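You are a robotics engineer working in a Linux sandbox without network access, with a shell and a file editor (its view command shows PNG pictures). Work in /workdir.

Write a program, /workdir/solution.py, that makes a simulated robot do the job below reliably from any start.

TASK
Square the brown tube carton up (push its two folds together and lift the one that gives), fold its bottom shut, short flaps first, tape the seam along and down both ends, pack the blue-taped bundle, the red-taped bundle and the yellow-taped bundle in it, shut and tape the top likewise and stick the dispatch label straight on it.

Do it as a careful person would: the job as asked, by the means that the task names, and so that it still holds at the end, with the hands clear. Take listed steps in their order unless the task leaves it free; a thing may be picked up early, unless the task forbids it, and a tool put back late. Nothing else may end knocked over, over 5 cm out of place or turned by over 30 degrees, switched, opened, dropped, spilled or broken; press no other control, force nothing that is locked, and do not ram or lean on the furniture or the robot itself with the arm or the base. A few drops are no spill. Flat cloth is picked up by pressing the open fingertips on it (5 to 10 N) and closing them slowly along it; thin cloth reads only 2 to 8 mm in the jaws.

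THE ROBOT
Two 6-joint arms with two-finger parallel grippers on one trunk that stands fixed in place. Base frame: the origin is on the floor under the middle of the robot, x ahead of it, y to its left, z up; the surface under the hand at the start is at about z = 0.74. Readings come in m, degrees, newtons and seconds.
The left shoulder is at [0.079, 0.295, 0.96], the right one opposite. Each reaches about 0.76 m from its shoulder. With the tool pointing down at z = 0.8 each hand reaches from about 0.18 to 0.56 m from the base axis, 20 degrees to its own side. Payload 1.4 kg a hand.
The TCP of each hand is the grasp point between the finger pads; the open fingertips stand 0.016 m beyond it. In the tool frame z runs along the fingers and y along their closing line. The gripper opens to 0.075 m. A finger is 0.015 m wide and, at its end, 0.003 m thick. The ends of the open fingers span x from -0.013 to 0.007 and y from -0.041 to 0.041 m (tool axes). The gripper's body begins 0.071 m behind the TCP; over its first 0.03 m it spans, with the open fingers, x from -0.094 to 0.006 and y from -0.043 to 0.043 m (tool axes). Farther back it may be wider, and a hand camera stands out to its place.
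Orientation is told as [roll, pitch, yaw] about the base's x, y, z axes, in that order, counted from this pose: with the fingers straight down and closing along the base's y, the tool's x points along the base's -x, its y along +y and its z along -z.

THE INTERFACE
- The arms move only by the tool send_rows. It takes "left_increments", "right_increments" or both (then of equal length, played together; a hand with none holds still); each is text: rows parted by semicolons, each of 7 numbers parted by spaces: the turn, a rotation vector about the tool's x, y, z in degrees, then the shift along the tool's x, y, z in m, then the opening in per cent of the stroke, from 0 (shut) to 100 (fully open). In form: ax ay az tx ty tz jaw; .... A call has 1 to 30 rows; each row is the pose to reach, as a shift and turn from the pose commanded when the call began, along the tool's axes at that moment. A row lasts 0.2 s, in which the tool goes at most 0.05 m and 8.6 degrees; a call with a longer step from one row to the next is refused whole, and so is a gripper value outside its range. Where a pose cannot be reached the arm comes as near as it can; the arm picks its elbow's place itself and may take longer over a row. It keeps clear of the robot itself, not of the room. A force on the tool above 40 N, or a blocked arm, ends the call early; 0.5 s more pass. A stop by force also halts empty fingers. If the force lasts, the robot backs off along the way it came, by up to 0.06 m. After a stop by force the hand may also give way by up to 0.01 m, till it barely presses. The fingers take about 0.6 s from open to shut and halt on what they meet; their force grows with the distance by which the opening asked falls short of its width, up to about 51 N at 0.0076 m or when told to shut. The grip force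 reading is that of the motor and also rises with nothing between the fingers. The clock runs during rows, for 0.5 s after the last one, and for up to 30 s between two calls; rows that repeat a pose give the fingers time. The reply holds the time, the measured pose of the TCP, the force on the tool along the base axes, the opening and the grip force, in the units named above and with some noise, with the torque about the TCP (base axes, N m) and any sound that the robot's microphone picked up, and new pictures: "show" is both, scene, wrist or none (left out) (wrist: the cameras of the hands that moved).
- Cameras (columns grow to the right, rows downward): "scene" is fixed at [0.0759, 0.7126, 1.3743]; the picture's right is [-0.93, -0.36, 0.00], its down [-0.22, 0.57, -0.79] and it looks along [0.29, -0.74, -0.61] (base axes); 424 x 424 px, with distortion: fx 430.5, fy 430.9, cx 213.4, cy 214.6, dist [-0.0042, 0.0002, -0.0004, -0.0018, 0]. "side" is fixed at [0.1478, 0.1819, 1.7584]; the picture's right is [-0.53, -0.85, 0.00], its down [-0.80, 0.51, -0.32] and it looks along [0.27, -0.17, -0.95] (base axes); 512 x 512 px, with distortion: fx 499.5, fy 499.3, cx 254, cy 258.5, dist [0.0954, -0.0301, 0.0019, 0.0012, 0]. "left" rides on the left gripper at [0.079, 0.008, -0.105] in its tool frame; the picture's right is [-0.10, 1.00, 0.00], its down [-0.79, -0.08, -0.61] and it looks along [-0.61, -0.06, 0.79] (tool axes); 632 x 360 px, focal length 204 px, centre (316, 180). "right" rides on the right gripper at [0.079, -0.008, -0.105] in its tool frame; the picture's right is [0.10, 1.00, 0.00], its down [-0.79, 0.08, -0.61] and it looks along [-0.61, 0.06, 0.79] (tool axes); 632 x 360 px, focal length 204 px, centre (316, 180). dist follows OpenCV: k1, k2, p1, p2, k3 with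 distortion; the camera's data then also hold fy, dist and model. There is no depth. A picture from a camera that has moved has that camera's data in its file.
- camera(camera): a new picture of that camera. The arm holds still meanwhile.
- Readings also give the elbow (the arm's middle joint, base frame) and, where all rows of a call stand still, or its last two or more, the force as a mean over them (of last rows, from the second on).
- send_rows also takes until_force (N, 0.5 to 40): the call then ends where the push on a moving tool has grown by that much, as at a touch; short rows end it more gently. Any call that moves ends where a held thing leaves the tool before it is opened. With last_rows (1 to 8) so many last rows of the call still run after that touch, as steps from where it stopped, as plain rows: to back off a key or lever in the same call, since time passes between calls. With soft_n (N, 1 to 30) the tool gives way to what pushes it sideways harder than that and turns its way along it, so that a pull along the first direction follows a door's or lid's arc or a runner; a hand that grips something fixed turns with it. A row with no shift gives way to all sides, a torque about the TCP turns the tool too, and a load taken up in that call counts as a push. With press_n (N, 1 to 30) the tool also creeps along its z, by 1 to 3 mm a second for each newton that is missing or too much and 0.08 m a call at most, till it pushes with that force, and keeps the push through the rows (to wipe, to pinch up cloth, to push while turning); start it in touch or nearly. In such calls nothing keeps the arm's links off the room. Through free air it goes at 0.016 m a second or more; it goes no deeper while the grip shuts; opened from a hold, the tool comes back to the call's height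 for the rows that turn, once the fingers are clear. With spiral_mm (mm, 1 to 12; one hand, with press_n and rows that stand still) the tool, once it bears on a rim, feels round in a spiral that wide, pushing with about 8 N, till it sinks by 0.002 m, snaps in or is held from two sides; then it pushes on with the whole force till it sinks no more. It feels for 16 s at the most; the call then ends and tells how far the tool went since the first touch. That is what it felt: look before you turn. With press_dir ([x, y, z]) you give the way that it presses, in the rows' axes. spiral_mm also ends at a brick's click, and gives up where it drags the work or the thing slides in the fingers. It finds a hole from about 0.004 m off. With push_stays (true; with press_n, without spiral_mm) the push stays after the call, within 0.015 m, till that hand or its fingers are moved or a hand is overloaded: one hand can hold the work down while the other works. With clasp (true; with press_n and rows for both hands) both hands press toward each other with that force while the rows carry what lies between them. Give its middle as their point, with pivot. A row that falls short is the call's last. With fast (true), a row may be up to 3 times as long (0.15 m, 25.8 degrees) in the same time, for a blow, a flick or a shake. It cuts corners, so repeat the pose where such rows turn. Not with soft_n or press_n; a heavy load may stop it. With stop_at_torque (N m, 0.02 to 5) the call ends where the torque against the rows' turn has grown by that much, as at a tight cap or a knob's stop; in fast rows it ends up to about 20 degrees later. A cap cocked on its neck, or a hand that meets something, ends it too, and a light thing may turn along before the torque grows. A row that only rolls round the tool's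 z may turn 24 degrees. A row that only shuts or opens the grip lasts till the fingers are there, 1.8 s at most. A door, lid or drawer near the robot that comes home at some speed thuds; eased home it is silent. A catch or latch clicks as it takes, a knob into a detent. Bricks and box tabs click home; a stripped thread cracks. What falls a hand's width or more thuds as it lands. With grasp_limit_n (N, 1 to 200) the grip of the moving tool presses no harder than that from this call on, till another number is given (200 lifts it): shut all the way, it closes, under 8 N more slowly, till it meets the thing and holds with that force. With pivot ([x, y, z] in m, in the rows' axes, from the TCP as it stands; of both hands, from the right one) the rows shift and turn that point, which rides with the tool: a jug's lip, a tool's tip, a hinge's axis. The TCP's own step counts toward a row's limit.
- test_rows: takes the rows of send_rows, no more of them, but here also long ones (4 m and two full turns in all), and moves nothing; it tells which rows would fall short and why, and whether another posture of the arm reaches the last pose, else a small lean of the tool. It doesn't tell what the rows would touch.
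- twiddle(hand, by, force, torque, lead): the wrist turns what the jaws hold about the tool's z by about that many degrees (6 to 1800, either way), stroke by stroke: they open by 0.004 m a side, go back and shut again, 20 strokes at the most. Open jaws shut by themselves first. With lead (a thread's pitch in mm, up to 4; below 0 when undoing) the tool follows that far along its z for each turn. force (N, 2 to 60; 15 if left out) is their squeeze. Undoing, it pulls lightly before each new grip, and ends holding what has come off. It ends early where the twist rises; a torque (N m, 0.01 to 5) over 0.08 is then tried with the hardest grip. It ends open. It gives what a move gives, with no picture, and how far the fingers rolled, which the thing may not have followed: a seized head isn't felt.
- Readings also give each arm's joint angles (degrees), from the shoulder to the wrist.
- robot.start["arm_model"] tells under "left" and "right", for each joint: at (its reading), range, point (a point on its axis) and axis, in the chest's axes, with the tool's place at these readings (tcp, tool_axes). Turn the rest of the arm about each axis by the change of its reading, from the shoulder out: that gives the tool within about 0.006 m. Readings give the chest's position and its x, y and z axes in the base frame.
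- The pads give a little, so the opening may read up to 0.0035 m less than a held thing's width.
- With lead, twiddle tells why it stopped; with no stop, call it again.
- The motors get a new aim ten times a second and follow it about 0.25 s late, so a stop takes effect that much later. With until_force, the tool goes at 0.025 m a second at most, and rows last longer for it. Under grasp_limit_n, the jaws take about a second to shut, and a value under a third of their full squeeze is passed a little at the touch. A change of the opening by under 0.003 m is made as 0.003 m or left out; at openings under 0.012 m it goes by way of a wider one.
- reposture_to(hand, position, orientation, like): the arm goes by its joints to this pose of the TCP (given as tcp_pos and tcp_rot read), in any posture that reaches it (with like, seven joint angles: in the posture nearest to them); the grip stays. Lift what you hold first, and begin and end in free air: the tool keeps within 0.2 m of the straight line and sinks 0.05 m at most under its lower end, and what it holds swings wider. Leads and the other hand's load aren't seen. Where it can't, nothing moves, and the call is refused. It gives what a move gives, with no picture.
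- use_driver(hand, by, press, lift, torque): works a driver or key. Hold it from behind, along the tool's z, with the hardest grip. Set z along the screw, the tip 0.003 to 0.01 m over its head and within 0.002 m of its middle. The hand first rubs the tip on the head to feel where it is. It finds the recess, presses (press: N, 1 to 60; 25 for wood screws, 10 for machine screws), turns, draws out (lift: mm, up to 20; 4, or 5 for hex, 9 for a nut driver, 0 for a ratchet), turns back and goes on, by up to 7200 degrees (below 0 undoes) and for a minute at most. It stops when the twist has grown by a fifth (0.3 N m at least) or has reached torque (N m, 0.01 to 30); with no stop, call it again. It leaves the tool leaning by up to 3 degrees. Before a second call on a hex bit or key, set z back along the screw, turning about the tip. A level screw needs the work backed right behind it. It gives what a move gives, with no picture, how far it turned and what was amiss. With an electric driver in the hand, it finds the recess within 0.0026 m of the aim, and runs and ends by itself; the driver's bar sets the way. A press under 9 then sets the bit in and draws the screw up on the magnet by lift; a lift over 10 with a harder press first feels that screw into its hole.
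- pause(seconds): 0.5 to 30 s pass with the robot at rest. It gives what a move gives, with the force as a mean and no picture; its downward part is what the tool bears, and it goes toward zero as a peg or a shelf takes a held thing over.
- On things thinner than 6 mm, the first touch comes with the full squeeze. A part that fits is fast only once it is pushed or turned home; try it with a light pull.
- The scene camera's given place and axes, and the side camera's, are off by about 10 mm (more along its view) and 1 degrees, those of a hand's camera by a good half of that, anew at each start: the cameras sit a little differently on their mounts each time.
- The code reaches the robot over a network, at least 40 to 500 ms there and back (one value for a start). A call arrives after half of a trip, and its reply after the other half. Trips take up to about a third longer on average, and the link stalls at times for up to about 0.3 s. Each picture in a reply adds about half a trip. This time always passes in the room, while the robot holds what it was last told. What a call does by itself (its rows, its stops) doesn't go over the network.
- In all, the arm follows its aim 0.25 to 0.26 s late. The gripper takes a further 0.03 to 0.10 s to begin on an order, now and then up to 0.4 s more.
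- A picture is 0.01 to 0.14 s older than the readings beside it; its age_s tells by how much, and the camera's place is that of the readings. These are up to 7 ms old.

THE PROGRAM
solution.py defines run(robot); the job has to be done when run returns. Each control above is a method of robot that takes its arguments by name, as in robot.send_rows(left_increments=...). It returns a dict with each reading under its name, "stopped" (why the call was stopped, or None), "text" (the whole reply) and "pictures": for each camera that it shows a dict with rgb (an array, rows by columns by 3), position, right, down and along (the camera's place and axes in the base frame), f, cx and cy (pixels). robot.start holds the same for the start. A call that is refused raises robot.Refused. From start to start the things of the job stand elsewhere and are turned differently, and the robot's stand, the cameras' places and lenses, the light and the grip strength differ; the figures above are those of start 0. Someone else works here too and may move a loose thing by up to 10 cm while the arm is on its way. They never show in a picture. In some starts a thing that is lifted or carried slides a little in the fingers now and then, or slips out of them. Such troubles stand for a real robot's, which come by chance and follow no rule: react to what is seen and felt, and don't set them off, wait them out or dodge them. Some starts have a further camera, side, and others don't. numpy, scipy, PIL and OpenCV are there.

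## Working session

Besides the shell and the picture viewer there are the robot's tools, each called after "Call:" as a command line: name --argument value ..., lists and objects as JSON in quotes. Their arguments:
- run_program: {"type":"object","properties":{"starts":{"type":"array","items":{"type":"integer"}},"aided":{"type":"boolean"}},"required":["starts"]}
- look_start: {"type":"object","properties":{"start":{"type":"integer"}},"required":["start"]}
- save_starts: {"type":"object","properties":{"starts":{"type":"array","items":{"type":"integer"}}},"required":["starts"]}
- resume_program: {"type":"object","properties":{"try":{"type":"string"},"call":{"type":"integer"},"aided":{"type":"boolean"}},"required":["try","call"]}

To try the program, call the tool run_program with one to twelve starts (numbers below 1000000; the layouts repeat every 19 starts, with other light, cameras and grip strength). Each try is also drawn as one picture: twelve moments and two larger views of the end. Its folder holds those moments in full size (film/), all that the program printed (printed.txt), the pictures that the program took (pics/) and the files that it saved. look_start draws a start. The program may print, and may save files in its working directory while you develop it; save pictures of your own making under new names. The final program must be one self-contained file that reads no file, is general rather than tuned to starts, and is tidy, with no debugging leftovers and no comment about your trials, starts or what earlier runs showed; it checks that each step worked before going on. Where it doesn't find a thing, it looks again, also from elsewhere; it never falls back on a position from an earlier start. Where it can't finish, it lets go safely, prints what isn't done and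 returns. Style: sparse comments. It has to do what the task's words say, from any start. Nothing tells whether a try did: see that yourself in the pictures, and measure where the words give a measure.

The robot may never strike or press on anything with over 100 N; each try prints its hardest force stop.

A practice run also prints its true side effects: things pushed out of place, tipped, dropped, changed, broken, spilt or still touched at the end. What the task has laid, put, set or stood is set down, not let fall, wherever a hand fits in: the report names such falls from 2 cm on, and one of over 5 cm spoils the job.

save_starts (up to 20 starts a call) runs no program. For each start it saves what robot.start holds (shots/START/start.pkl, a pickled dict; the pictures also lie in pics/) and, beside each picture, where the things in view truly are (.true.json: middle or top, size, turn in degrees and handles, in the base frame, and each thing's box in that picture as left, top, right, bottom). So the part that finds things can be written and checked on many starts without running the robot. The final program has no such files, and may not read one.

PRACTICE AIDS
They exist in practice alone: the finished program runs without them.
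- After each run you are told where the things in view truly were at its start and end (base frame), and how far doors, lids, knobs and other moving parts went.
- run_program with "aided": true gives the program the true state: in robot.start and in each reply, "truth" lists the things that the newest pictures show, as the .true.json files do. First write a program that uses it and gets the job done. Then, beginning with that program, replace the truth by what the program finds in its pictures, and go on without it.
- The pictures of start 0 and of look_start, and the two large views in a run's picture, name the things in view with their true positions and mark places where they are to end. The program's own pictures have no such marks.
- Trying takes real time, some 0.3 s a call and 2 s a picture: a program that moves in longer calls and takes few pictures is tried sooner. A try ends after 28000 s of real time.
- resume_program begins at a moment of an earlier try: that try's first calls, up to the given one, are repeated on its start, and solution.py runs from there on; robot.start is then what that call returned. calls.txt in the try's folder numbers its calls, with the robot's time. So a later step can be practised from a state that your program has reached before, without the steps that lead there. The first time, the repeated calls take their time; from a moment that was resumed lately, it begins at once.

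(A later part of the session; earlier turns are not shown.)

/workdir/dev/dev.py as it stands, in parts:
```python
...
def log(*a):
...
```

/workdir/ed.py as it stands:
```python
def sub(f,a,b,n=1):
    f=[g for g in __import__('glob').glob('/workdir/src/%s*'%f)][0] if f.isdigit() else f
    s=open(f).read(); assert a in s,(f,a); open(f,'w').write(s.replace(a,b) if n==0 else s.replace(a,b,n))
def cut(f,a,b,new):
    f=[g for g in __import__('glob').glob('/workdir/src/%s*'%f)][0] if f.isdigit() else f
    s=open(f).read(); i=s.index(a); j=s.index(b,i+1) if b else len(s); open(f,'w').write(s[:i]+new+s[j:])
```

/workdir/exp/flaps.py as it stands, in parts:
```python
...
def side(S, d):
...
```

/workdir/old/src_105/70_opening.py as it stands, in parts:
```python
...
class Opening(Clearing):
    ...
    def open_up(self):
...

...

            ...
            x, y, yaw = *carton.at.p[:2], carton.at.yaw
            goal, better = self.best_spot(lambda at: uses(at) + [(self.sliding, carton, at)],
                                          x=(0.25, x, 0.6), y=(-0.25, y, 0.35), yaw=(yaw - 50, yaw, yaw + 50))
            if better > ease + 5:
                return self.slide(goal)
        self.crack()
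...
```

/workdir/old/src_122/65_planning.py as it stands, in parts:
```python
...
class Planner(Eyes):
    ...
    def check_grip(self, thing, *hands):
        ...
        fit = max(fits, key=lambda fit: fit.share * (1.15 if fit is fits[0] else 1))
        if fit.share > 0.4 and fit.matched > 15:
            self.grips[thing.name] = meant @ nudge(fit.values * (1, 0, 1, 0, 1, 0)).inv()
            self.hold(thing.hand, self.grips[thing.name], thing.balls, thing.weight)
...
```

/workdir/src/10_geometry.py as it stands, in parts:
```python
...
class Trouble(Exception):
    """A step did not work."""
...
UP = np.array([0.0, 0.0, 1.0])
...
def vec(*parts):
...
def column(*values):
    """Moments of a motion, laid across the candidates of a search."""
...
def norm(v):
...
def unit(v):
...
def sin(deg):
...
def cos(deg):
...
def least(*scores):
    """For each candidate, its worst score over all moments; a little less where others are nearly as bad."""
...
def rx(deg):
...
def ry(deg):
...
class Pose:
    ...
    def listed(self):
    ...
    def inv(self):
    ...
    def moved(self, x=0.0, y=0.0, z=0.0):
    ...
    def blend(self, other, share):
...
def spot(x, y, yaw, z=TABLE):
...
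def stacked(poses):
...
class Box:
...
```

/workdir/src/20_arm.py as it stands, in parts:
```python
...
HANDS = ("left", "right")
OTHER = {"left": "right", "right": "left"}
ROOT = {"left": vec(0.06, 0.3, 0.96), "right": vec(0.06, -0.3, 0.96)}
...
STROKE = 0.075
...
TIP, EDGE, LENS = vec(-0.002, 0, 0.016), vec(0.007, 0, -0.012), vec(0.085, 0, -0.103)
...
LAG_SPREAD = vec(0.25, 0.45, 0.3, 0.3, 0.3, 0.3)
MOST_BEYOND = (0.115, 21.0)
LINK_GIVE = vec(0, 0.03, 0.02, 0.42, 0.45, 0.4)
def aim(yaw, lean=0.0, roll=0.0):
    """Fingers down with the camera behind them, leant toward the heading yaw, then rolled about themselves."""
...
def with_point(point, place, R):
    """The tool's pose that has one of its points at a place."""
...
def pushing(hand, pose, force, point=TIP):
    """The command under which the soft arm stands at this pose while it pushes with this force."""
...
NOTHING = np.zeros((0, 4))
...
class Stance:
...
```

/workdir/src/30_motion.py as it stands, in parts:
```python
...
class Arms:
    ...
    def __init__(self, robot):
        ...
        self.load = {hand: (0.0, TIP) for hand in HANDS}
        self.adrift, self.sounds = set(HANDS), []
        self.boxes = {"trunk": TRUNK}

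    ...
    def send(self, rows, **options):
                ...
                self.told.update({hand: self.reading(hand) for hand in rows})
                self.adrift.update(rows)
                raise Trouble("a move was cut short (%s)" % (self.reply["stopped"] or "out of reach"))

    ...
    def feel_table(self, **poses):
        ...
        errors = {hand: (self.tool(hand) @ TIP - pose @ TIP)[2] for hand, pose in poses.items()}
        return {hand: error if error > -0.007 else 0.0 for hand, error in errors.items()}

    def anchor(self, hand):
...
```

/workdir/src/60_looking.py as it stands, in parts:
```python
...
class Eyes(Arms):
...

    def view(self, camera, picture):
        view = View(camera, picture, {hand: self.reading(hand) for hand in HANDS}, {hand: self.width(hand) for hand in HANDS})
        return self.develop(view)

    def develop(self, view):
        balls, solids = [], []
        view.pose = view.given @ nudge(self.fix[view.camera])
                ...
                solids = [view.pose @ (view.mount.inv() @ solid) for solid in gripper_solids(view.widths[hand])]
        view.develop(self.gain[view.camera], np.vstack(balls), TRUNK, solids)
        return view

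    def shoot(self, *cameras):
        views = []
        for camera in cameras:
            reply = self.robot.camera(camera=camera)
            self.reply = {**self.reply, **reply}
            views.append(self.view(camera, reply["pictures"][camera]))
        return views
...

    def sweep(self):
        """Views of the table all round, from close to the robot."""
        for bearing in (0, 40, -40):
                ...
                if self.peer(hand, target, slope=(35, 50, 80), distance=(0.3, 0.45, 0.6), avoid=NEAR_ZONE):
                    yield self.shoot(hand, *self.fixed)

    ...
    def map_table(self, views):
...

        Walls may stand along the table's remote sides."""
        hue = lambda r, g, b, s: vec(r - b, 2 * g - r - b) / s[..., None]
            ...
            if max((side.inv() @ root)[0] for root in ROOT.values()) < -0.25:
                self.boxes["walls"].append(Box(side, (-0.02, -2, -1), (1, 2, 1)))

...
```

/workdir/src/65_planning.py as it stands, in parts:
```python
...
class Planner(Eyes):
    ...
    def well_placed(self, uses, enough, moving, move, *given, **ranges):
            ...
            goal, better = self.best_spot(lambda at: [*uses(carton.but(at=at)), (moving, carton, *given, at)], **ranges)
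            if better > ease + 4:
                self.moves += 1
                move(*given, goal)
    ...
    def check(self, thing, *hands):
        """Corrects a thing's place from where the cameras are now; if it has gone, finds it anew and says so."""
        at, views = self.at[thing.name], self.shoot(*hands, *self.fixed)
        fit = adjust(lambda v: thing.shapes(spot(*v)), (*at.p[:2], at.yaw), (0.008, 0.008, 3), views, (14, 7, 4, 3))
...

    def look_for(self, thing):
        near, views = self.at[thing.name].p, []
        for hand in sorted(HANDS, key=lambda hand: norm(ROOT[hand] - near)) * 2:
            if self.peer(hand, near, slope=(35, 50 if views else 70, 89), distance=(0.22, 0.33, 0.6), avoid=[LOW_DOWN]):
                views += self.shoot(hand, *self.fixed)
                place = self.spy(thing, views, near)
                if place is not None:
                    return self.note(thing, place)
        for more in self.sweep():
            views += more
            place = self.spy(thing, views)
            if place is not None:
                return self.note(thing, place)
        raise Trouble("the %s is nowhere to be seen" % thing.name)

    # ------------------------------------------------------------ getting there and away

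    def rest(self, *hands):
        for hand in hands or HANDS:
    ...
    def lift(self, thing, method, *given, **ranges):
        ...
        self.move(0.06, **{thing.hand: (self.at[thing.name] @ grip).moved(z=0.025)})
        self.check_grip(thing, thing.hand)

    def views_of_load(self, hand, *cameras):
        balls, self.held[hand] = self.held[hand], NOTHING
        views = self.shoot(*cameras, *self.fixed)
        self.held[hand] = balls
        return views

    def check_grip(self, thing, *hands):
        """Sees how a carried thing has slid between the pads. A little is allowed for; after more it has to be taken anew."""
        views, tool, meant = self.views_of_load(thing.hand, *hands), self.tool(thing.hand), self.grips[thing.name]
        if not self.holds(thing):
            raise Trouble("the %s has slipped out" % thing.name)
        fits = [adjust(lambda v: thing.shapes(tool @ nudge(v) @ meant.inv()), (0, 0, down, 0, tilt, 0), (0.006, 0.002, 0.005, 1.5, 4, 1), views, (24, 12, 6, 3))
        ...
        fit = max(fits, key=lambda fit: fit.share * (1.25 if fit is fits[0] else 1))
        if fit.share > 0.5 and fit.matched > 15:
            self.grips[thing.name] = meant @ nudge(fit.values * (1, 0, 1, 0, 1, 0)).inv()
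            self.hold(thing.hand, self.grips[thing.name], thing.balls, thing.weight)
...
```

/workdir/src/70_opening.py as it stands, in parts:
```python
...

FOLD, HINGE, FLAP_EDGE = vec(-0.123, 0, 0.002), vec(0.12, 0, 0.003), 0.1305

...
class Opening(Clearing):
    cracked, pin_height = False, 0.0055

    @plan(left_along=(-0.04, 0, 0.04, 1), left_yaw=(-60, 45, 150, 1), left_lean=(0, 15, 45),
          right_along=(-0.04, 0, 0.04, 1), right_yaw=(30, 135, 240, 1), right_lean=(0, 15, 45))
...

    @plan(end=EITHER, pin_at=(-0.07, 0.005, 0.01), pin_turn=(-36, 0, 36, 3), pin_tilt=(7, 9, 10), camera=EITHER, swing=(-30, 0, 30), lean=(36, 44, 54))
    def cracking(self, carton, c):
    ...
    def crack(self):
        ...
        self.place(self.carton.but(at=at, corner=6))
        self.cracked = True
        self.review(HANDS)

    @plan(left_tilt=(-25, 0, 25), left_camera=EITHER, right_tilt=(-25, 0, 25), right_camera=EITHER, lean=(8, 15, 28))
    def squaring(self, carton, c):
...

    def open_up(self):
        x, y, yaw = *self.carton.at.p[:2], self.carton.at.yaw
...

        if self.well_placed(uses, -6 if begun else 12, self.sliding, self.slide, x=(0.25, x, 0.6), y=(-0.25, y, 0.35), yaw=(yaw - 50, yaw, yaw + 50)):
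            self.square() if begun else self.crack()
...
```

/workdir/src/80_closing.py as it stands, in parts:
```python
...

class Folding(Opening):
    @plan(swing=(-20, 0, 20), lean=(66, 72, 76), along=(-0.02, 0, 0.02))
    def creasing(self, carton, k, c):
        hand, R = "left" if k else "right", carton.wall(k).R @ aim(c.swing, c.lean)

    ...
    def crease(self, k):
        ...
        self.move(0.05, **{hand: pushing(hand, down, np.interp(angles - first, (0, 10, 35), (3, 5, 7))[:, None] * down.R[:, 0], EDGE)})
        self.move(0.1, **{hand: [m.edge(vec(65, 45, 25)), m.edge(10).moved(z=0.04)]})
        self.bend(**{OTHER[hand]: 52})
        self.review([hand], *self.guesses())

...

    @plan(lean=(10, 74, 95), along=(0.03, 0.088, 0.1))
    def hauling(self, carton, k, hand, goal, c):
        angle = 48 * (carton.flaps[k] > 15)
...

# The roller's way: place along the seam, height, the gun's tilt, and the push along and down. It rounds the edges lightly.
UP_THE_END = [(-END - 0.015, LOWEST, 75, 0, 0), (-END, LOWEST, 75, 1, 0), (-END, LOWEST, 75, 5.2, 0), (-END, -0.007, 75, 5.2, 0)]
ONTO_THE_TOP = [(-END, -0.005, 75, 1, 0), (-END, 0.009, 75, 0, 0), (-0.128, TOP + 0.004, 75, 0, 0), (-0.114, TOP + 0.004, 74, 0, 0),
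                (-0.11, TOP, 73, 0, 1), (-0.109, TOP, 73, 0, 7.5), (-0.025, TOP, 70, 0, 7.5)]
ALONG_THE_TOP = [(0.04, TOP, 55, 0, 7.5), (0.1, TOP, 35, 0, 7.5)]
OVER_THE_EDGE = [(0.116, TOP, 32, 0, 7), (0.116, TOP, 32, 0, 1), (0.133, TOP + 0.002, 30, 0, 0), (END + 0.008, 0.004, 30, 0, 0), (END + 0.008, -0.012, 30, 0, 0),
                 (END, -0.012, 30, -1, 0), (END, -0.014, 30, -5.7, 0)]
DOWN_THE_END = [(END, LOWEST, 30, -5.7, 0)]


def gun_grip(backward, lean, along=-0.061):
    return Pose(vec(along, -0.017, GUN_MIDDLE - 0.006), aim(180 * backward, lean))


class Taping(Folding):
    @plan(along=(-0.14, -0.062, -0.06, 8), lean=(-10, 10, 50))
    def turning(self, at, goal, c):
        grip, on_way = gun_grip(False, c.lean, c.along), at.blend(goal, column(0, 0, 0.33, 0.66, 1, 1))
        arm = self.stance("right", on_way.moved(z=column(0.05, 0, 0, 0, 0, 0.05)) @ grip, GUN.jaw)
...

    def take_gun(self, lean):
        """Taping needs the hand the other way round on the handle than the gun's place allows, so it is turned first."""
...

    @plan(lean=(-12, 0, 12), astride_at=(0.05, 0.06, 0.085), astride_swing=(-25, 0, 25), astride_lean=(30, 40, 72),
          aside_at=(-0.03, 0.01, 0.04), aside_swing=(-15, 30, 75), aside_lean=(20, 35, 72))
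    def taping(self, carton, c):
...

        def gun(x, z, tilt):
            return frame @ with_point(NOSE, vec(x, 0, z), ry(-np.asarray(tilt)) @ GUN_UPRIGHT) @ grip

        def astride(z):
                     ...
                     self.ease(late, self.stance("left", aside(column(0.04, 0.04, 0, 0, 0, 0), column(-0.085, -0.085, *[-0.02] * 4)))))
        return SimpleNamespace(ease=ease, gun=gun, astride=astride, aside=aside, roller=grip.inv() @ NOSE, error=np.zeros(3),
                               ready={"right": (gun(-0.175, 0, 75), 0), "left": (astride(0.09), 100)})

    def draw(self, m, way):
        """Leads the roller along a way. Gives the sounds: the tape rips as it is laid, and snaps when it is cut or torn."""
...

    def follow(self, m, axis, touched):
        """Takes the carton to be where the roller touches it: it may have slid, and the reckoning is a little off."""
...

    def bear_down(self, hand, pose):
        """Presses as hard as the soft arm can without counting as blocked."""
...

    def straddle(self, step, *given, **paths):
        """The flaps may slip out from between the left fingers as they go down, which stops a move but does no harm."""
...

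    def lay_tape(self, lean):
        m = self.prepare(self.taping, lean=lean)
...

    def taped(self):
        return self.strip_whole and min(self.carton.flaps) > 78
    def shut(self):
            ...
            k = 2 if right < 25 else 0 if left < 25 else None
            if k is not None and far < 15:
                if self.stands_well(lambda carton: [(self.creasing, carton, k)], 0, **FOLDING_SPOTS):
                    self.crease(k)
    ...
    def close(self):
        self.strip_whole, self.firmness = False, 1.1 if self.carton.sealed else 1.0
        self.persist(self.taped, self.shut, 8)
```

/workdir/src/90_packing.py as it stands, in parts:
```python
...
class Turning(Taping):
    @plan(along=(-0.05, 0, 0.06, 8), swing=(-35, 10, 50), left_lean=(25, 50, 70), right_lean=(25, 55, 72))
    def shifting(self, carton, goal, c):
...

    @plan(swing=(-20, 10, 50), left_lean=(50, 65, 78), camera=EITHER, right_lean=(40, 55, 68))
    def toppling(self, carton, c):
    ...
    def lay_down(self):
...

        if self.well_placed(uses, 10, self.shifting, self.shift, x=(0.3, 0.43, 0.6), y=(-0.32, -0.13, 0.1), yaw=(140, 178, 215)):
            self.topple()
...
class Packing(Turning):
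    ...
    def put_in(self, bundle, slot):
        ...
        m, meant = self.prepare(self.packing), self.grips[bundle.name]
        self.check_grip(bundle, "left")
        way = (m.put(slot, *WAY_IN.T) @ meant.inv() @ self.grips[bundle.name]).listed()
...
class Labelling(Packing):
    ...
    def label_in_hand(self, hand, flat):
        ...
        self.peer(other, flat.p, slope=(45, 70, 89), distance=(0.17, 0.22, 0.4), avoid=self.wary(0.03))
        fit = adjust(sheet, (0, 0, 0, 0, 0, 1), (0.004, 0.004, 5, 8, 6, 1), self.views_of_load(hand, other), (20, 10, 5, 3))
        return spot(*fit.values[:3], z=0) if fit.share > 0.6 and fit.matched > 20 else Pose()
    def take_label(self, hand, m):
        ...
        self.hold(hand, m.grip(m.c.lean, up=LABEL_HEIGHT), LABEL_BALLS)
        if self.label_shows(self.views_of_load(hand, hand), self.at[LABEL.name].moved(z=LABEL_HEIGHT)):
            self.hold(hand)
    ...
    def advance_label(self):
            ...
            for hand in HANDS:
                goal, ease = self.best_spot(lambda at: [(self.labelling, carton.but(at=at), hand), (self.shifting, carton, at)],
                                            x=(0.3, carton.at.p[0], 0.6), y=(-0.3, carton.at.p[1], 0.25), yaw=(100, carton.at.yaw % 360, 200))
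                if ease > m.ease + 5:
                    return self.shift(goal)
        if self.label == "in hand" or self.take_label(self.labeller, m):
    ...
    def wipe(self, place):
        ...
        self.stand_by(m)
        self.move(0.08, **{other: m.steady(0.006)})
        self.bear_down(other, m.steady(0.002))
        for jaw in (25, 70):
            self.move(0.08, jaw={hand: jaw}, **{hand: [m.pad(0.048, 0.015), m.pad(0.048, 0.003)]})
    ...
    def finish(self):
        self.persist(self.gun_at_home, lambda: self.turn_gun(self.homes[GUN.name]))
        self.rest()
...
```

View /workdir/v/m.png

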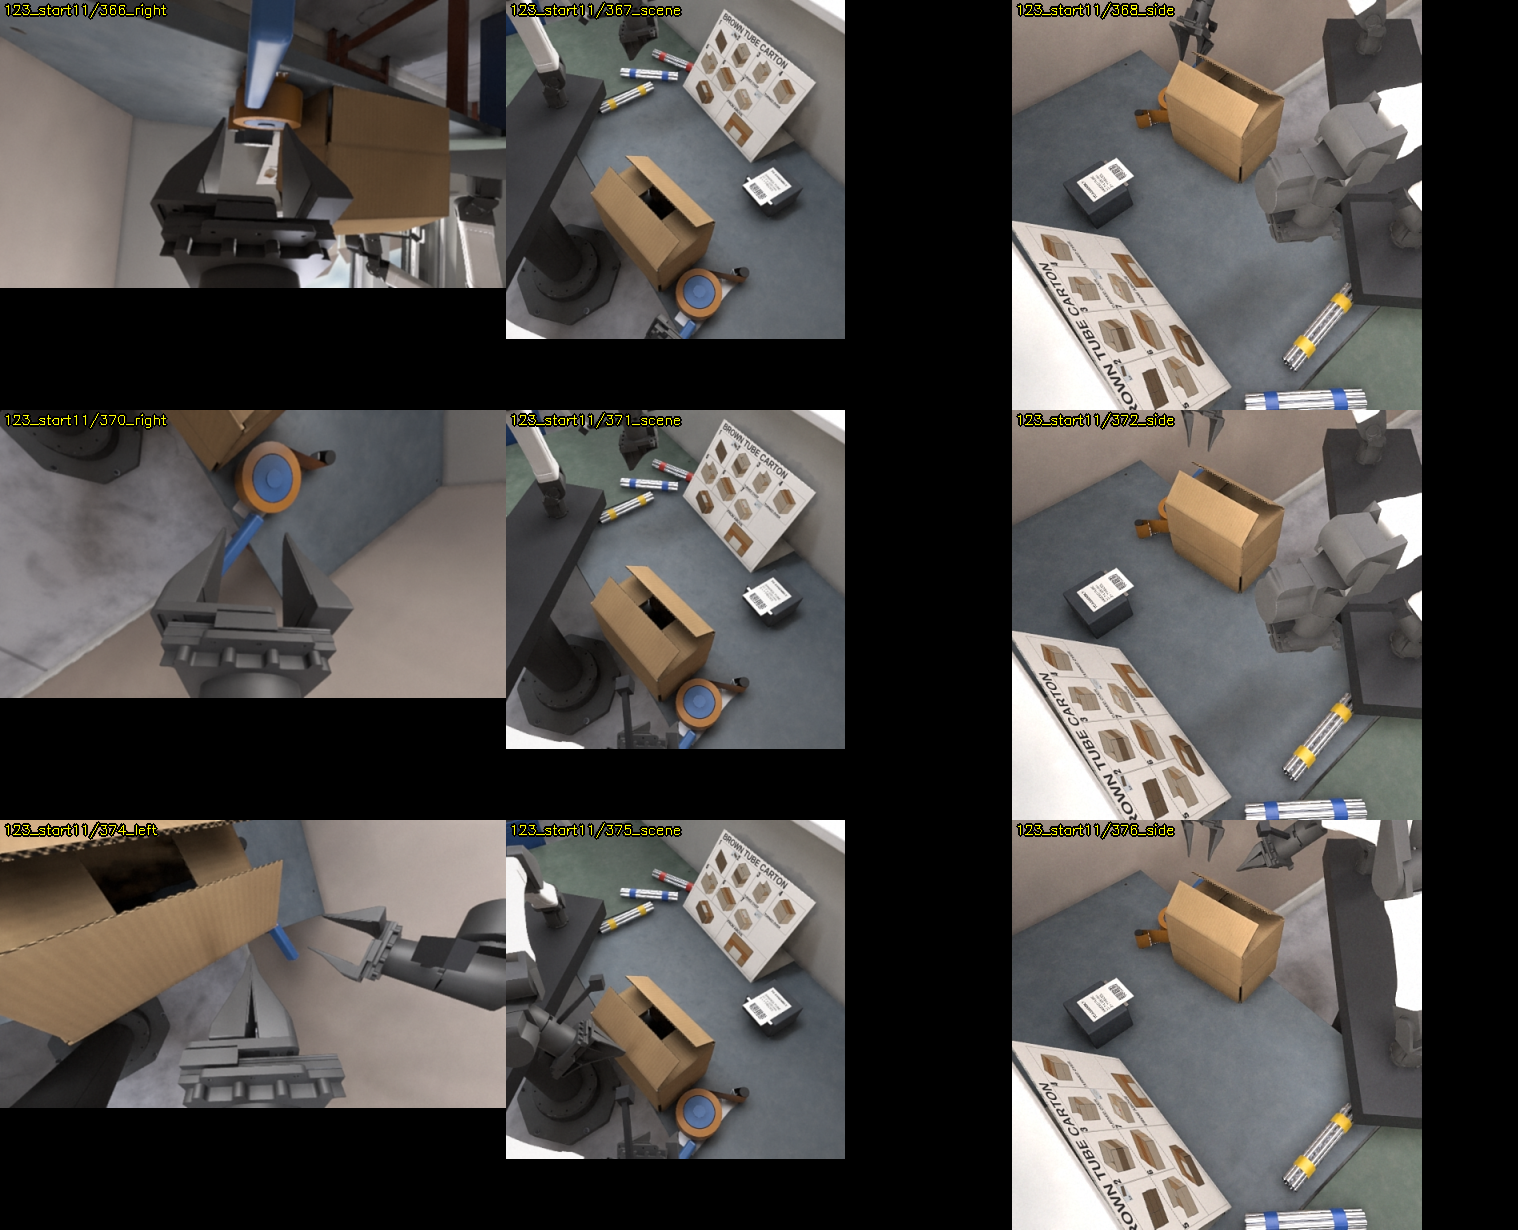

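```bash
cd /workdir && cat > e1.py <<'E'
from ed import *
# --- motion
sub('30','''                self.adrift.update(rows)
''','''                self.adrift.update(HANDS)
''')
sub('30','''        return {hand: error if error > -0.007 else 0.0 for hand, error in errors.items()}
''','''        return {hand: error if -0.007 < error < 0.014 else 0.0 for hand, error in errors.items()}

    def bear_down(self, hand, most, beside=None):
        """Presses where the fingers stand, as hard as the soft arm can without counting as blocked or as about to meet the robot.

        The robot judges both by the commanded poses; beside is the other hand's path meanwhile."""
        def commanded(hand, path):
            return stacked(list(self.orders(hand, [path])))

        pushes = pushing(hand, self.tool(hand), -np.arange(6, most + 0.1, 0.5)[:, None] * UP)
        orders = commanded(hand, pushes)
        arm = self.stance(hand, Pose(orders.p[:, None], orders.R[:, None]), self.jaw[hand])
        gaps = [arm.gap(box) for box in TRUNK] + ([arm.apart(self.stance(OTHER[hand], commanded(OTHER[hand], beside), 30))] if beside else [])
        allowed = (np.transpose(self.reading(hand).gap(orders)) < self.beyond).all(1) & (np.hstack(gaps).min(1) > 2)
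        try:
            self.move(0.08, **{hand: pushes.listed()[max(0, np.cumprod(allowed).sum() - 1)]})
        except Trouble:
            self.beyond = 0.92 * self.beyond
            raise
''')
sub('30','''        self.adrift, self.sounds = set(HANDS), []
''','''        self.adrift, self.sounds, self.beyond = set(HANDS), [], MOST_BEYOND
''')
sub('20','MOST_BEYOND = (0.115, 21.0)','MOST_BEYOND = vec(0.115, 21.0)')
# --- looking
sub('60','''    def view(self, camera, picture):
        view = View(camera, picture, {hand: self.reading(hand) for hand in HANDS}, {hand: self.width(hand) for hand in HANDS})
        return self.develop(view)

    def develop(self, view):
''','''    def view(self, camera, picture, screens=()):
        view = View(camera, picture, {hand: self.reading(hand) for hand in HANDS}, {hand: self.width(hand) for hand in HANDS})
        return self.develop(view, screens)

    def develop(self, view, screens=()):
''')
sub('60','np.vstack(balls), TRUNK, solids)','np.vstack(balls), [*TRUNK, *screens], solids)')
sub('60','''    def shoot(self, *cameras):
        views = []
''','''    def shoot(self, *cameras, screens=()):
        views = []
''')
sub('60','self.view(camera, reply["pictures"][camera]))','self.view(camera, reply["pictures"][camera], screens))')
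sub('60','''    def sweep(self):
''','''    def sweep(self, screens=()):
''')
sub('60','yield self.shoot(hand, *self.fixed)','yield self.shoot(hand, *self.fixed, screens=screens)')
sub('60','''        Walls may stand along the table's remote sides."""''','''        Walls may stand along the table's remote sides, and may look much like it: no more room is counted on than the things need."""''')
sub('60','''                self.boxes["walls"].append(Box(side, (-0.02, -2, -1), (1, 2, 1)))''',
'''                outermost = max((side.inv() @ at.p)[0] for at in self.at.values())
                self.boxes["walls"].append(Box(side, (min(-0.02, outermost + 0.21), -2, -1), (1, 2, 1)))''')
# --- planning
sub('65','''            if better > ease + 4:
''','''            if better > ease + 4 and (np.array(carton.at.gap(goal)) > (0.012, 3)).any():
''')
sub('65','''at, views = self.at[thing.name], self.shoot(*hands, *self.fixed)''','''at, views = self.at[thing.name], self.shoot(*hands, *self.fixed, screens=self.boxes["carton"])''')
cut('65','    def look_for(','    # ------------------------------------------------------------ getting there','''    def look_for(self, thing):
        near, views, screens = self.at[thing.name].p, [], self.boxes["carton"]
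        for hand in sorted(HANDS, key=lambda hand: norm(ROOT[hand] - near)) * 2:
            if self.peer(hand, near, slope=(35, 50 if views else 70, 89), distance=(0.22, 0.33, 0.6), avoid=[LOW_DOWN]):
                more = self.shoot(hand, *self.fixed, screens=screens)
                views += more
                for some in (more, more[:1], views):
                    place = self.spy(thing, some, near)
                    if place is not None:
                        return self.note(thing, place)
        for more in self.sweep(screens):
            views += more
            place = self.spy(thing, views)
            if place is not None:
                return self.note(thing, place)
        raise Trouble("the %s is nowhere to be seen" % thing.name)

''')
sub('65','self.check_grip(thing, thing.hand)','self.check_grip(thing)')
cut('65','    def views_of_load(','        if not self.holds(thing):\n            raise Trouble("the %s has slipped','''    def views_of_load(self, hand, *cameras):
        balls, self.held[hand] = self.held[hand], NOTHING
        views = self.shoot(*cameras)
        self.held[hand] = balls
        return views

    def check_grip(self, thing):
        """Sees how a carried thing has slid between the pads. A little is allowed for; after more it has to be taken anew."""
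        views, tool, meant = self.views_of_load(thing.hand, thing.hand), self.tool(thing.hand), self.grips[thing.name]
''')
sub('65','if fit.share > 0.5 and fit.matched > 15:\n            self.grips','if fit.share > 0.4 and fit.matched > 15:\n            self.grips')
sub('90','self.check_grip(bundle, "left")','self.check_grip(bundle)')
sub('90','self.views_of_load(hand, other)','self.views_of_load(hand, other, *self.fixed)')
sub('90','self.views_of_load(hand, hand)','self.views_of_load(hand, hand, *self.fixed)')
# --- sliding, for the flat and for the shut carton
cut('70','    @plan(left_along=','    @plan(end=EITHER, pin_at','''    @plan(left_along=(-0.04, 0, 0.04, 1), left_yaw=(-150, -45, 60, 1), left_lean=(0, 15, 45),
          right_along=(-0.04, 0, 0.04, 1), right_yaw=(-60, 45, 150, 1), right_lean=(0, 15, 45))
    def sliding(self, carton, goal, c):
        lying = isinstance(carton, Lying)
        places = ((-0.085, 0.008), (0.105, 0.011)) if lying else ((0.09, carton.height + 0.002), (-0.09, carton.height + 0.002))
        turns = aim(c.left_yaw - carton.at.yaw, c.left_lean), aim(c.right_yaw - carton.at.yaw, c.right_lean)
        tips = {hand: carton.at.blend(goal, column(0, 0.25, 0.5, 0.75, 1)) @ with_point(TIP, vec(x, along, z), R)
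                for hand, (x, z), along, R in zip(HANDS, places, (c.left_along, c.right_along), turns)}
        on_way, clear = carton.at.blend(goal, column(0.25, 0.5, 0.75, 1)), 0.04 + lying * WIDTH * sin(carton.corner)
        ease = least(self.ease(*[self.stance(hand, tips[hand].moved(z=column(clear, 0, 0, 0, 0))) for hand in HANDS]),
                     15 * lying + self.room(FLAT.boxes(on_way)[0] if lying else carton.but(at=on_way).bulk()),
                     15 + self.support(Box(on_way, (-0.12, -0.07, 0), (0.12, 0.07, 0))))
        return SimpleNamespace(ease=ease, tips=tips, clear=clear, ready={hand: (tips[hand].listed()[0].moved(z=clear), 0) for hand in HANDS})

    def slide(self, goal):
        """Both hands press on the flat or shut carton and draw it along."""
        m, before = self.prepare(self.sliding, goal), self.carton
        down, pull = (9.0, 4.0) if self.packed else (4.0, 2.2 if isinstance(before, Lying) else 1.4)
        ends = {hand: m.tips[hand].listed() for hand in HANDS}
        self.move(0.05, **{hand: [ends[hand][0].moved(z=0.005), pushing(hand, ends[hand][0], -down * UP)] for hand in HANDS})
        self.move(0.05, 15, **{hand: pushing(hand, m.tips[hand], pull * unit(ends[hand][-1].p - ends[hand][0].p) - down * UP) for hand in HANDS})
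        self.move(0.06, **{hand: [ends[hand][-1], ends[hand][-1].moved(z=m.clear + 0.01)] for hand in HANDS})
        self.place(before.but(at=goal))
        self.review(HANDS, before, *self.guesses())
        self.cracked &= self.carton.corner > 6

''')
sub('70','''    cracked, pin_height = False, 0.0055
''','''    cracked, pin_height, right_error, packed = False, 0.0055, 0.0, ()
''')
sub('70','''        self.cracked = True
''','''        self.cracked, self.right_error = True, higher["right"]
''')
cut('70','    @plan(left_tilt=(-25','    def open_up(','''    @plan(left_tilt=(-25, 0, 25), left_camera=EITHER, right_tilt=(-25, 0, 25), right_camera=EITHER, lean=(25, 30, 35))
    def squaring(self, carton, c):
        at, camera = carton.at, sign(c.right_camera)

        def left(angle, out=0.0):
            R = at.R @ rx(c.left_tilt) @ aim(0, np.interp(angle, (50, 100), (31, 58)), 90 * sign(c.left_camera))
            return with_point(TIP, at @ (FOLD - vec(out, 0, 0)), R)

        R, finger = at.R @ rx(c.right_tilt) @ aim(180, c.lean, 90 * camera), TIP - vec(0, camera * FORK * STROKE / 200, 0)

        def right(angle, out=0.0):
            deep = np.interp(angle, (60, 110), (0.013, 0.022))
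            slope = np.maximum(angle, 90 - c.lean)
            fold = on_wall(at, angle, WIDTH, CARD / 2) + (0.002 + self.right_error) * UP
            return with_point(finger, fold + toward(at, out - deep * cos(slope), 0, -deep * sin(slope)), R)

        angles, outs = column(5, 30, 60, 90, 115), column(0.02, 0, 0, 0, 0)
        ease = least(self.ease(self.stance("left", left(angles, outs)), self.stance("right", right(angles, outs), FORK)),
                     self.ease(self.stance("left", left(115).along(z=-0.08))), self.ease(self.stance("right", right(135), FORK)),
                     self.room(Box(at, (-0.124, -0.131, 0), (0.28, 0.131, 0.1))), self.room(Box(at, (-0.24, -0.131, 0.05), (0.2, 0.131, 0.167))))
        angle = np.maximum(carton.corner, 5)
        return SimpleNamespace(ease=ease, left=left, right=right, finger=finger,
                               ready={"left": (left(angle, 0.018).moved(z=0.03), 0), "right": (right(angle, 0.025).moved(z=0.03), FORK)})

    def square(self):
        """The hands push the two folds together while the right one, forked over its fold, rises; bent well past square, the tube stays so."""
        m = self.prepare(self.squaring)
        at, first = self.carton.at, max(self.carton.corner, 5)
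        self.exact(0.002, left=m.left(first, 0.006).moved(z=0.006), right=m.right(first, 0.018))
        self.move(0.05, left=pushing("left", m.left(first, 0.006), -6 * UP))
        at = at.along(-0.006)
        m = self.squaring(self.carton.but(at=at), m.c)
        angles = column(first, first, *np.arange(first, 90, 5), 90, 95, 100, 105, 110, 115, 118)
        push = np.interp(angles, (15, 20, 30, 35, 45, 50, 70, 80, 90, 118), (12, 8, 8, 6, 6, 4, 4, 3, 2.5, 1))
        push[:2] *= column(0.25, 0.65)
        right = m.right(angles)
        line = unit(at @ FOLD - right @ m.finger) * push[..., None] + UP * np.interp(angles, (80, 100, 118), (0.5, 0, -3))[..., None]
        backing = -line * vec(0.8, 0.8, 0) - UP * np.interp(angles, (30, 80), (6, 2))[..., None]
        lefts, rights = pushing("left", m.left(angles), backing).listed(), pushing("right", right, line, m.finger).listed()
        half, self.cracked = max(3, int((angles < 48).sum())), False
        self.move(0.04, left=lefts[:half], right=rights[:half])
        between = (self.tool("right") @ m.finger - self.tool("left") @ TIP) - (right.listed()[half - 1] @ m.finger - at @ FOLD)
        if between @ toward(at, 1) > 0.025:
            self.move(0.05, left=[*lefts[half - 1::-1], m.ready["left"][0]], right=[*rights[half - 1::-1], m.right(first, 0.035), m.right(first, 0.035).moved(z=0.03)])
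            raise Trouble("the tube has stayed flat")
        self.move(0.04, left=lefts[half:], right=rights[half:])
        self.move(0.04, right=pushing("right", m.right(118), -4 * UP))
        self.move(0.1, left=m.left(115).along(z=-0.08))
        self.place(self.carton.but(at=at, corner=122))
        self.rest("left")
        angles, down = column(122, 126, 130, 135, 135, 135, 125, 115, 105, 95), column(4, 4, 4, 4, 5, 5, 2.5, 2, 1.5, 0)
        self.move(0.05, right=[pushing("right", m.right(angles), toward(at, 0, 0, -down)), m.right(95, 0.03).moved(z=0.05)])
        self.place(self.carton.but(corner=88))
        self.review(HANDS, *self.guesses())

''')
sub('70','FOLD, HINGE, FLAP_EDGE = vec(-0.123, 0, 0.002), vec(0.12, 0, 0.003), 0.1305','FOLD, HINGE, FLAP_EDGE, FORK = vec(-0.123, 0, 0.002), vec(0.12, 0, 0.003), 0.1305, 60')
cut('90','    @plan(along=(-0.05, 0, 0.06, 8), swing','    @plan(swing=(-20, 10, 50), left_lean','')
sub('90','self.shifting, self.shift,','self.sliding, self.slide,')
sub('90','(self.shifting, carton, at)','(self.sliding, carton, at)')
sub('90','return self.shift(goal)','return self.slide(goal)')
sub('90','''        self.move(0.08, **{other: m.steady(0.006)})
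        self.bear_down(other, m.steady(0.002))
''','''        self.move(0.08, **{other: [m.steady(0.006), pushing(other, m.steady(0.002), -5 * UP)]})
        self.bear_down(other, 10)
''')
sub('90','lambda: self.turn_gun(self.homes[GUN.name])','lambda: self.bring_gun(self.homes[GUN.name])')
# --- folding
sub('80','''class Folding(Opening):
''','''class Folding(Opening):
    suspect = ()

''')
sub('80','''        self.move(0.1, **{hand: [m.edge(vec(65, 45, 25)), m.edge(10).moved(z=0.04)]})
        self.bend(**{OTHER[hand]: 52})
''','''        jammed = norm(self.felt(hand, EDGE)) > 11
        self.move(0.1, **{hand: [m.edge(vec(65, 45, 25)), m.edge(10).moved(z=0.04)]})
        if jammed:
            self.suspect = (1, 3)
            raise Trouble("a short flap has caught on a long one")
        self.bend(**{OTHER[hand]: 52})
''')
sub('80','''    @plan(lean=(10, 74, 95), along=(0.03, 0.088, 0.1))
''','''    @plan(lean=(10, 74, 95), along=(0.02, 0.088, 0.1))
    def spreading(self, carton, k, hand, c):
        return self.pinching(carton, k, hand, c, -30)

    def spread(self, k, hand):
        """Bends a long flap outward, out of the short flaps' way."""
        m = self.prepare(self.spreading, k, hand)
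        self.nip(m)
        self.roll(m, (0, -10, -20, -30, -30, -15), (3, 5, 7, 7, 7, 3))
        self.suspect = tuple(set(self.suspect) - {k})
        self.leave(m, -5)

    @plan(lean=(10, 74, 95), along=(0.03, 0.088, 0.1))
''')
sub('80','''            if k is not None and far < 15:
                if self.stands_well''','''            leaning = [n for n in (1, 3) if self.carton.flaps[n] > (-3 if n in self.suspect else 4.5)]
            if k is not None and leaning and max(near, far) < 25:
                hand = max(HANDS, key=lambda hand: self.best(self.spreading, self.carton, leaning[0], hand).ease)
                if self.stands_well(lambda carton: [(self.spreading, carton, leaning[0], hand)], 0, **FOLDING_SPOTS):
                    self.spread(leaning[0], hand)
            elif k is not None and far < 15:
                if self.stands_well''')
# --- taping
cut('80','# The roller\'s way','def gun_grip(','''# The roller's way: place along the seam, height, the gun's tilt, and the push along and down. It rounds the edges lightly.
ONTO_THE_END = [(-END - 0.015, LOWEST, 75, 0, 0), (-END, LOWEST, 75, 1, 0), (-END, LOWEST, 75, 5.2, 0), (-END, -0.028, 75, 5.2, 0)]
OFF_THE_END = [(-END, -0.028, 75, 1, 0), (-END - 0.015, -0.028, 75, 0, 0)]
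UP_THE_END = [(-END, -0.007, 75, 5.2, 0)]
ONTO_THE_TOP = [(-END, -0.005, 75, 1, 0), (-END, 0.009, 75, 0, 0), (-0.128, TOP + 0.004, 75, 0, 0), (-0.114, TOP + 0.004, 74, 0, 0),
                (-0.11, TOP, 73, 0, 1), (-0.109, TOP, 73, 0, 7.5), (-0.025, TOP, 70, 0, 7.5)]
ALONG_THE_TOP = [(0.04, TOP, 55, 0, 7.5), (0.1, TOP, 35, 0, 7.5)]
OVER_THE_EDGE = [(0.116, TOP, 32, 0, 7), (0.116, TOP, 32, 0, 1), (0.133, TOP + 0.002, 30, 0, 0), (END + 0.008, 0.004, 30, 0, 0), (END + 0.008, -0.012, 30, 0, 0)]
ROUND_THE_EDGE = [(END, -0.012, 30, -1, 0), (END, -0.014, 30, -5.7, 0), (END, -0.026, 30, -5.7, 0)]
DOWN_THE_END = [(END, LOWEST, 30, -5.7, 0)]
CUTTING = [(END, LOWEST, tilt, -5, 0) for tilt in (44, 52, 58, 64)]

# The left fingers gather the long flaps: their height, their push and their opening.
GATHERING = [(0.062, 0, 100), (0.045, 6, 100), (0.035, 9, 75), (0.025, 11, 58), (0.015, 11, 45), (0.008, 11, 35)]
GUN_SPOTS = dict(x=(0.22, 0.75), y=(-0.65, 0.0), yaw=(0, 150))


''')
sub('80','@plan(along=(-0.14, -0.062, -0.06, 8), lean=(-10, 10, 50))','@plan(along=(-0.14, -0.072, -0.07, 8), lean=(-5, 10, 50))')
cut('80','    def take_gun(','    @plan(lean=(-12, 0, 12), astride_at','''    def gun_spot(self, uses, yaw):
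        wished = (*self.at[GUN.name].p[:2], yaw)
        return self.best_spot(uses, **{name: (low, wish, high) for (name, (low, high)), wish in zip(GUN_SPOTS.items(), wished)})

    def bring_gun(self, goal):
        """Where one draw will not do, it takes two."""
        at = self.at[GUN.name]
        direct = self.best(self.turning, at, goal).ease
        if direct < 0:
            halfway, ease = self.gun_spot(lambda via: [(self.turning, at, via), (self.turning, via, goal)], at.yaw)
            if ease > direct + 3:
                self.turn_gun(halfway)
        self.turn_gun(goal)

    def take_gun(self, lean):
        """Taping needs the hand the other way round on the handle than the gun's place allows, so it is turned first."""
        at, held = self.at[GUN.name], plan(lean=(lean, lean, lean))(lambda at, c: self.wielding(at, c))
        ease = self.best(held, at).ease
        if ease < 6:
            goal, better = self.gun_spot(lambda goal: [(self.turning, at, goal), (held, goal)], 65)
            if better < 0:
                goal, better = self.gun_spot(lambda goal: [(self.turning, goal, goal), (held, goal)], 65)
            if better > ease + 4:
                self.bring_gun(goal)
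        self.lift(GUN, self.wielding, lean=(lean, lean, lean))

''')
sub('80','''        def gun(x, z, tilt):
            return frame @ with_point(NOSE, vec(x, 0, z), ry(-np.asarray(tilt)) @ GUN_UPRIGHT) @ grip
''','''        def gun(x, z, tilt, y=0.0):
            return frame @ with_point(NOSE, vec(x, y, np.maximum(z, LOWEST + 0.011 * carton.sealed)), ry(-np.asarray(tilt)) @ GUN_UPRIGHT) @ grip
''')
sub('80',', roller=grip.inv() @ NOSE, error=np.zeros(3),',', roller=grip.inv() @ NOSE,')
cut('80','    def draw(','    def follow(','''    def pressed(self, m, way):
        x, z, tilt, along, down = np.array(way, float).T
        return pushing("right", m.gun(x, z, tilt, -self.off_seam), toward(self.carton.at, self.firmness * along, 0, -down), m.roller)

    def draw(self, m, way, speed=0.035):
        """Leads the roller along a way. Gives the sounds: the tape rips as it is laid, and snaps when it is cut or torn."""
        self.sounds = []
        self.move(speed, 15, right=self.pressed(m, way))
        return self.sounds

    def sight_gun(self):
        """How far to the side of its reckoned place the left camera, looking along the seam, sees the gun."""
        views, gun, frame = self.views_of_load("right", "left"), self.tool("right") @ self.grips[GUN.name].inv(), self.carton.frame
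        roll = adjust(lambda v: GUN.shapes(gun.moved(*v)), np.zeros(3), (0.008,) * 3, views, (14, 7, 4, 3))
        seam = frame.inv() @ self.fit(self.carton, views, 1, (8, 5, 3)).carton.frame @ vec(-END, 0, 0)
        return np.clip(roll.values @ frame.R[:, 1] - seam[1], -0.012, 0.012) if roll.matched > 12 else 0.0

''')
cut('80','    def bear_down(','    def straddle(','')
cut('80','    def lay_tape(','    def taped(','''    def start_strip(self, m):
        """The tape takes only where the roller is well in line with the seam."""
        seen = self.off_seam
        for self.off_seam in (seen, seen + 0.009, seen - 0.009):
            sounds = self.draw(m, ONTO_THE_END[:2]) + self.draw(m, ONTO_THE_END[2:], 0.022)
            if "rip" in sounds:
                return sounds
            self.draw(m, OFF_THE_END)
        self.firmness = min(1.3, self.firmness + 0.1)
        raise Trouble("the tape does not take")

    def lay_tape(self, lean):
        m, hold = self.prepare(self.taping, lean=lean), 14 if self.carton.sealed else 20
        self.check_grip(GUN)
        m = self.suited(self.taping, self.carton, m.c)
        self.off_seam = self.sight_gun()
        for z, down, jaw in GATHERING if min(self.carton.flaps[1::2]) < 78 else [(0.012, 0, 35), (0.003, 5, 35)]:
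            self.straddle(self.move, 0.05, jaw={"left": jaw}, left=pushing("left", m.astride(z), -down * UP))
        self.straddle(self.bear_down, "left", hold)
        foot, up = self.start_strip(m), self.draw(m, UP_THE_END, 0.02)
        m = self.follow(m, 0, -END)
        top = self.draw(m, ONTO_THE_TOP[:1])
        self.straddle(self.bear_down, "left", 12, self.pressed(m, ONTO_THE_TOP))
        top += self.draw(m, ONTO_THE_TOP[1:])
        if top.count("rip") < 2:
            raise Trouble("the tape does not take")
        self.straddle(self.move, 0.1, left=[m.astride(0.01), m.astride(0.05)])
        self.move(0.15, jaw={"left": 0}, left=m.aside(0.04, -0.085))
        self.place(self.carton.but(flaps=SHUT))
        top += self.draw(self.suited(self.taping, self.carton, m.c), ALONG_THE_TOP)
        m = self.follow(m, 2, TOP)
        self.move(0.1, left=[m.aside(0.025), m.aside(0.008), pushing("left", m.aside(0.002), -6 * UP)])
        self.bear_down("left", hold, self.pressed(m, OVER_THE_EDGE + ROUND_THE_EDGE + DOWN_THE_END + CUTTING))
        top += self.draw(m, OVER_THE_EDGE)
        down, tail = self.draw(m, ROUND_THE_EDGE, 0.03), self.draw(m, DOWN_THE_END, 0.02)
        cut = any("snap" in self.draw(m, [step]) for step in CUTTING)
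        self.draw(m, [(END, LOWEST, 52, 0, 0), (END + 0.035, LOWEST + 0.01, 57, 0, 0)])
        self.move(0.2, left=[m.aside(0.005), m.aside(0.05)])
        self.place(self.carton.but(at=spot(*self.carton.at.p[:2], self.carton.at.yaw)))
        laid = [part.count("rip") >= pieces for part, pieces in ((foot + up, 2), (top, 8), (down + tail, 2))]
        self.strip_whole = cut and all(laid) and "snap" not in up + top + down
        self.rest("left")
        self.lay(GUN, self.at[GUN.name])
        self.review(["left"], *self.guesses())
        if not self.taped():
            self.firmness = min(1.3, self.firmness + 0.1)
            raise Trouble("the tape does not run along the seam and down both ends")

''')
sub('80','''        self.strip_whole, self.firmness = False, 1.1 if self.carton.sealed else 1.0
''','''        self.strip_whole, self.firmness, self.suspect = False, 1.1 if self.carton.sealed else 1.0, ()
''')
E
./py e1.py && python3 tp.py 123_start13 2>&1 | cut -c1-420 | head -12; grep -h "inspect True.*f\[\(8[89]\|9.\) \(8[5-9]\|9.\)" runs/123_start{13,17,0,11,9}/log.txt | head -0; grep -h -B6 "^ *[0-9]* *L\[.*w0.0" runs/123_start17/log.txt | head -0
```

```text
123_start13 
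  @309 
  @335 (-137,-1,-6 6 rr) (-136,-1,3 1 ) (-21,0,13 7 rrr) (97,1,13 9 rrrr) (134,-1,-9 7 rr) (135,-3,-53 6 r) (135,-3,-55 5 ) (136,-2,-54 5 s) (173,-6,-47 1 ) 
  @623 (-137,-8,-6 6 rr) (-130,-15,4 2 ) (-21,-3,10 6 rrr) (101,-4,10 5 rrrrrrr) (133,-2,-10 6 r) (135,-3,-54 7 rsr) (136,-4,-56 6 ) (135,-5,-54 5 s) (177,-9,-46 0 ) 
  @773 (-135,-7,-9 6 rsrr) (-129,-17,5 2 ) (-23,-4,11 5 rrr) (101,-7,10 5 rrrrrrr) (133,-4,-9 9 r) (135,-4,-55 8 rsr) (134,-4,-56 7 ) (135,-5,-54 6 s) (178,-9,-48 0 ) 
  @924 (-137,-9,-6 7 rsrr) (-128,-16,6 2 r) (-19,-4,10 7 rrr) (102,-6,9 5 rrrrrr) (133,-4,-8 8 r) (134,-4,-54 9 rsr) (133,-4,-54 6 ) (133,-5,-53 6 s) (178,-10,-47 1 ) 
  @1001 (-139,-7,-7 7 rsrr) (-129,-16,5 2 r) (-22,-3,10 7 rrr) (99,-5,11 7 rrrrrr) (133,-2,-9 8 r) (134,-3,-55 8 rsr) (132,-4,-56 7 ) (133,-4,-55 7 s) (178,-9,-47 0 ) 
  @1153 (-137,-8,-9 7 rr) (-130,-16,6 2 ) (-21,-4,10 8 rrr) (98,-6,10 4 rrrrrr) (132,-4,-9 8 r) (133,-4,-54 9 rsr) (133,-4,-55 7 ) (134,-4,-55 6 s) (176,-12,-47 0 )
```

```bash
cd /workdir && cat > e2.py <<'E'
from ed import *
sub('80','''        self.place(self.carton.but(flaps=SHUT))
        top +=''','''        self.place(self.carton.but(flaps=SHUT))
        self.inspect(["left"])
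        top +=''')
E
./py e2.py; cat > t5.py <<'E'
import re,glob
for run in (0,2,9,10,11,13,17):
    out=[]
    for l in open('runs/123_start%d/log.txt'%run):
        if 'LAY_TAPE' in l:
            if out: print(run,' '.join(out))
            out=[l.split()[0]+':']
        m=re.match(r' *\d+ +true \[(.*?)\].*?n\[(.*?)\].*est \[(.*?)\].*f\[(.*?)\]',l)
        if m and len(out)<9: out.append('%s/%s'%(m[1].split()[1],m[3].split()[1]))
    print(run,' '.join(out))
E
python3 t5.py | awk 'NF>3' | cut -c1-120
```

```text
0 563: -4/-1 -11/-6 -3/3 7/1 15/8 14/6 12/6 8/3
2 317: -11/3 -18/-3 -11/4 -12/6 -14/4 -15/4 -16/2 -17/1
9 295: 5/1 3/-1 6/2 8/3 13/7 11/5 9/4 8/2
10 821: 4/0 2/-2 3/4 1/3 2/5 1/4 -1/2 0/3
10 1178: 11/1 2/-7 13/8 0/0 0/0 0/0 16/17 -28/-29
11 548: -3/1 -5/-2 2/5 -2/6 -4/4 -4/3 -5/2 -7/-1
13 335: -1/-1 -1/-2 0/2 1/5 -1/4 -3/2 -3/2 -2/1
13 623: -8/0 -15/-6 -3/9 -4/5 -2/7 -3/6 -4/4 -5/2
13 773: -7/3 -17/-7 -4/8 -7/3 -4/6 -4/6 -4/5 -5/3
13 924: -9/0 -16/-7 -4/8 -6/3 -4/6 -4/6 -4/4 -5/3
13 1001: -7/1 -16/-7 -3/9 -5/5 -2/6 -3/7 -4/4 -4/4
13 1153: -8/1 -16/-7 -4/8 -6/4 -4/5 -4/6 -4/5 -4/3
17 446: -4/1 -10/-4 -1/7 3/6 -1/3 -1/2 -1/2 -4/0
17 733: -4/-1 -13/-8 4/9 5/8 6/10 7/10 4/8 2/6
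17 863: -20/-10 -21/-10 -4/7 15/26 18/28 18/28 12/22 8/18
17 944: -17/-9 -20/-10 -2/7 10/18 14/22 13/22 8/17 4/13
17 1063: -8/1 -10/1 -9/3 -5/7 -4/9 -2/10 -6/7 -8/5
```

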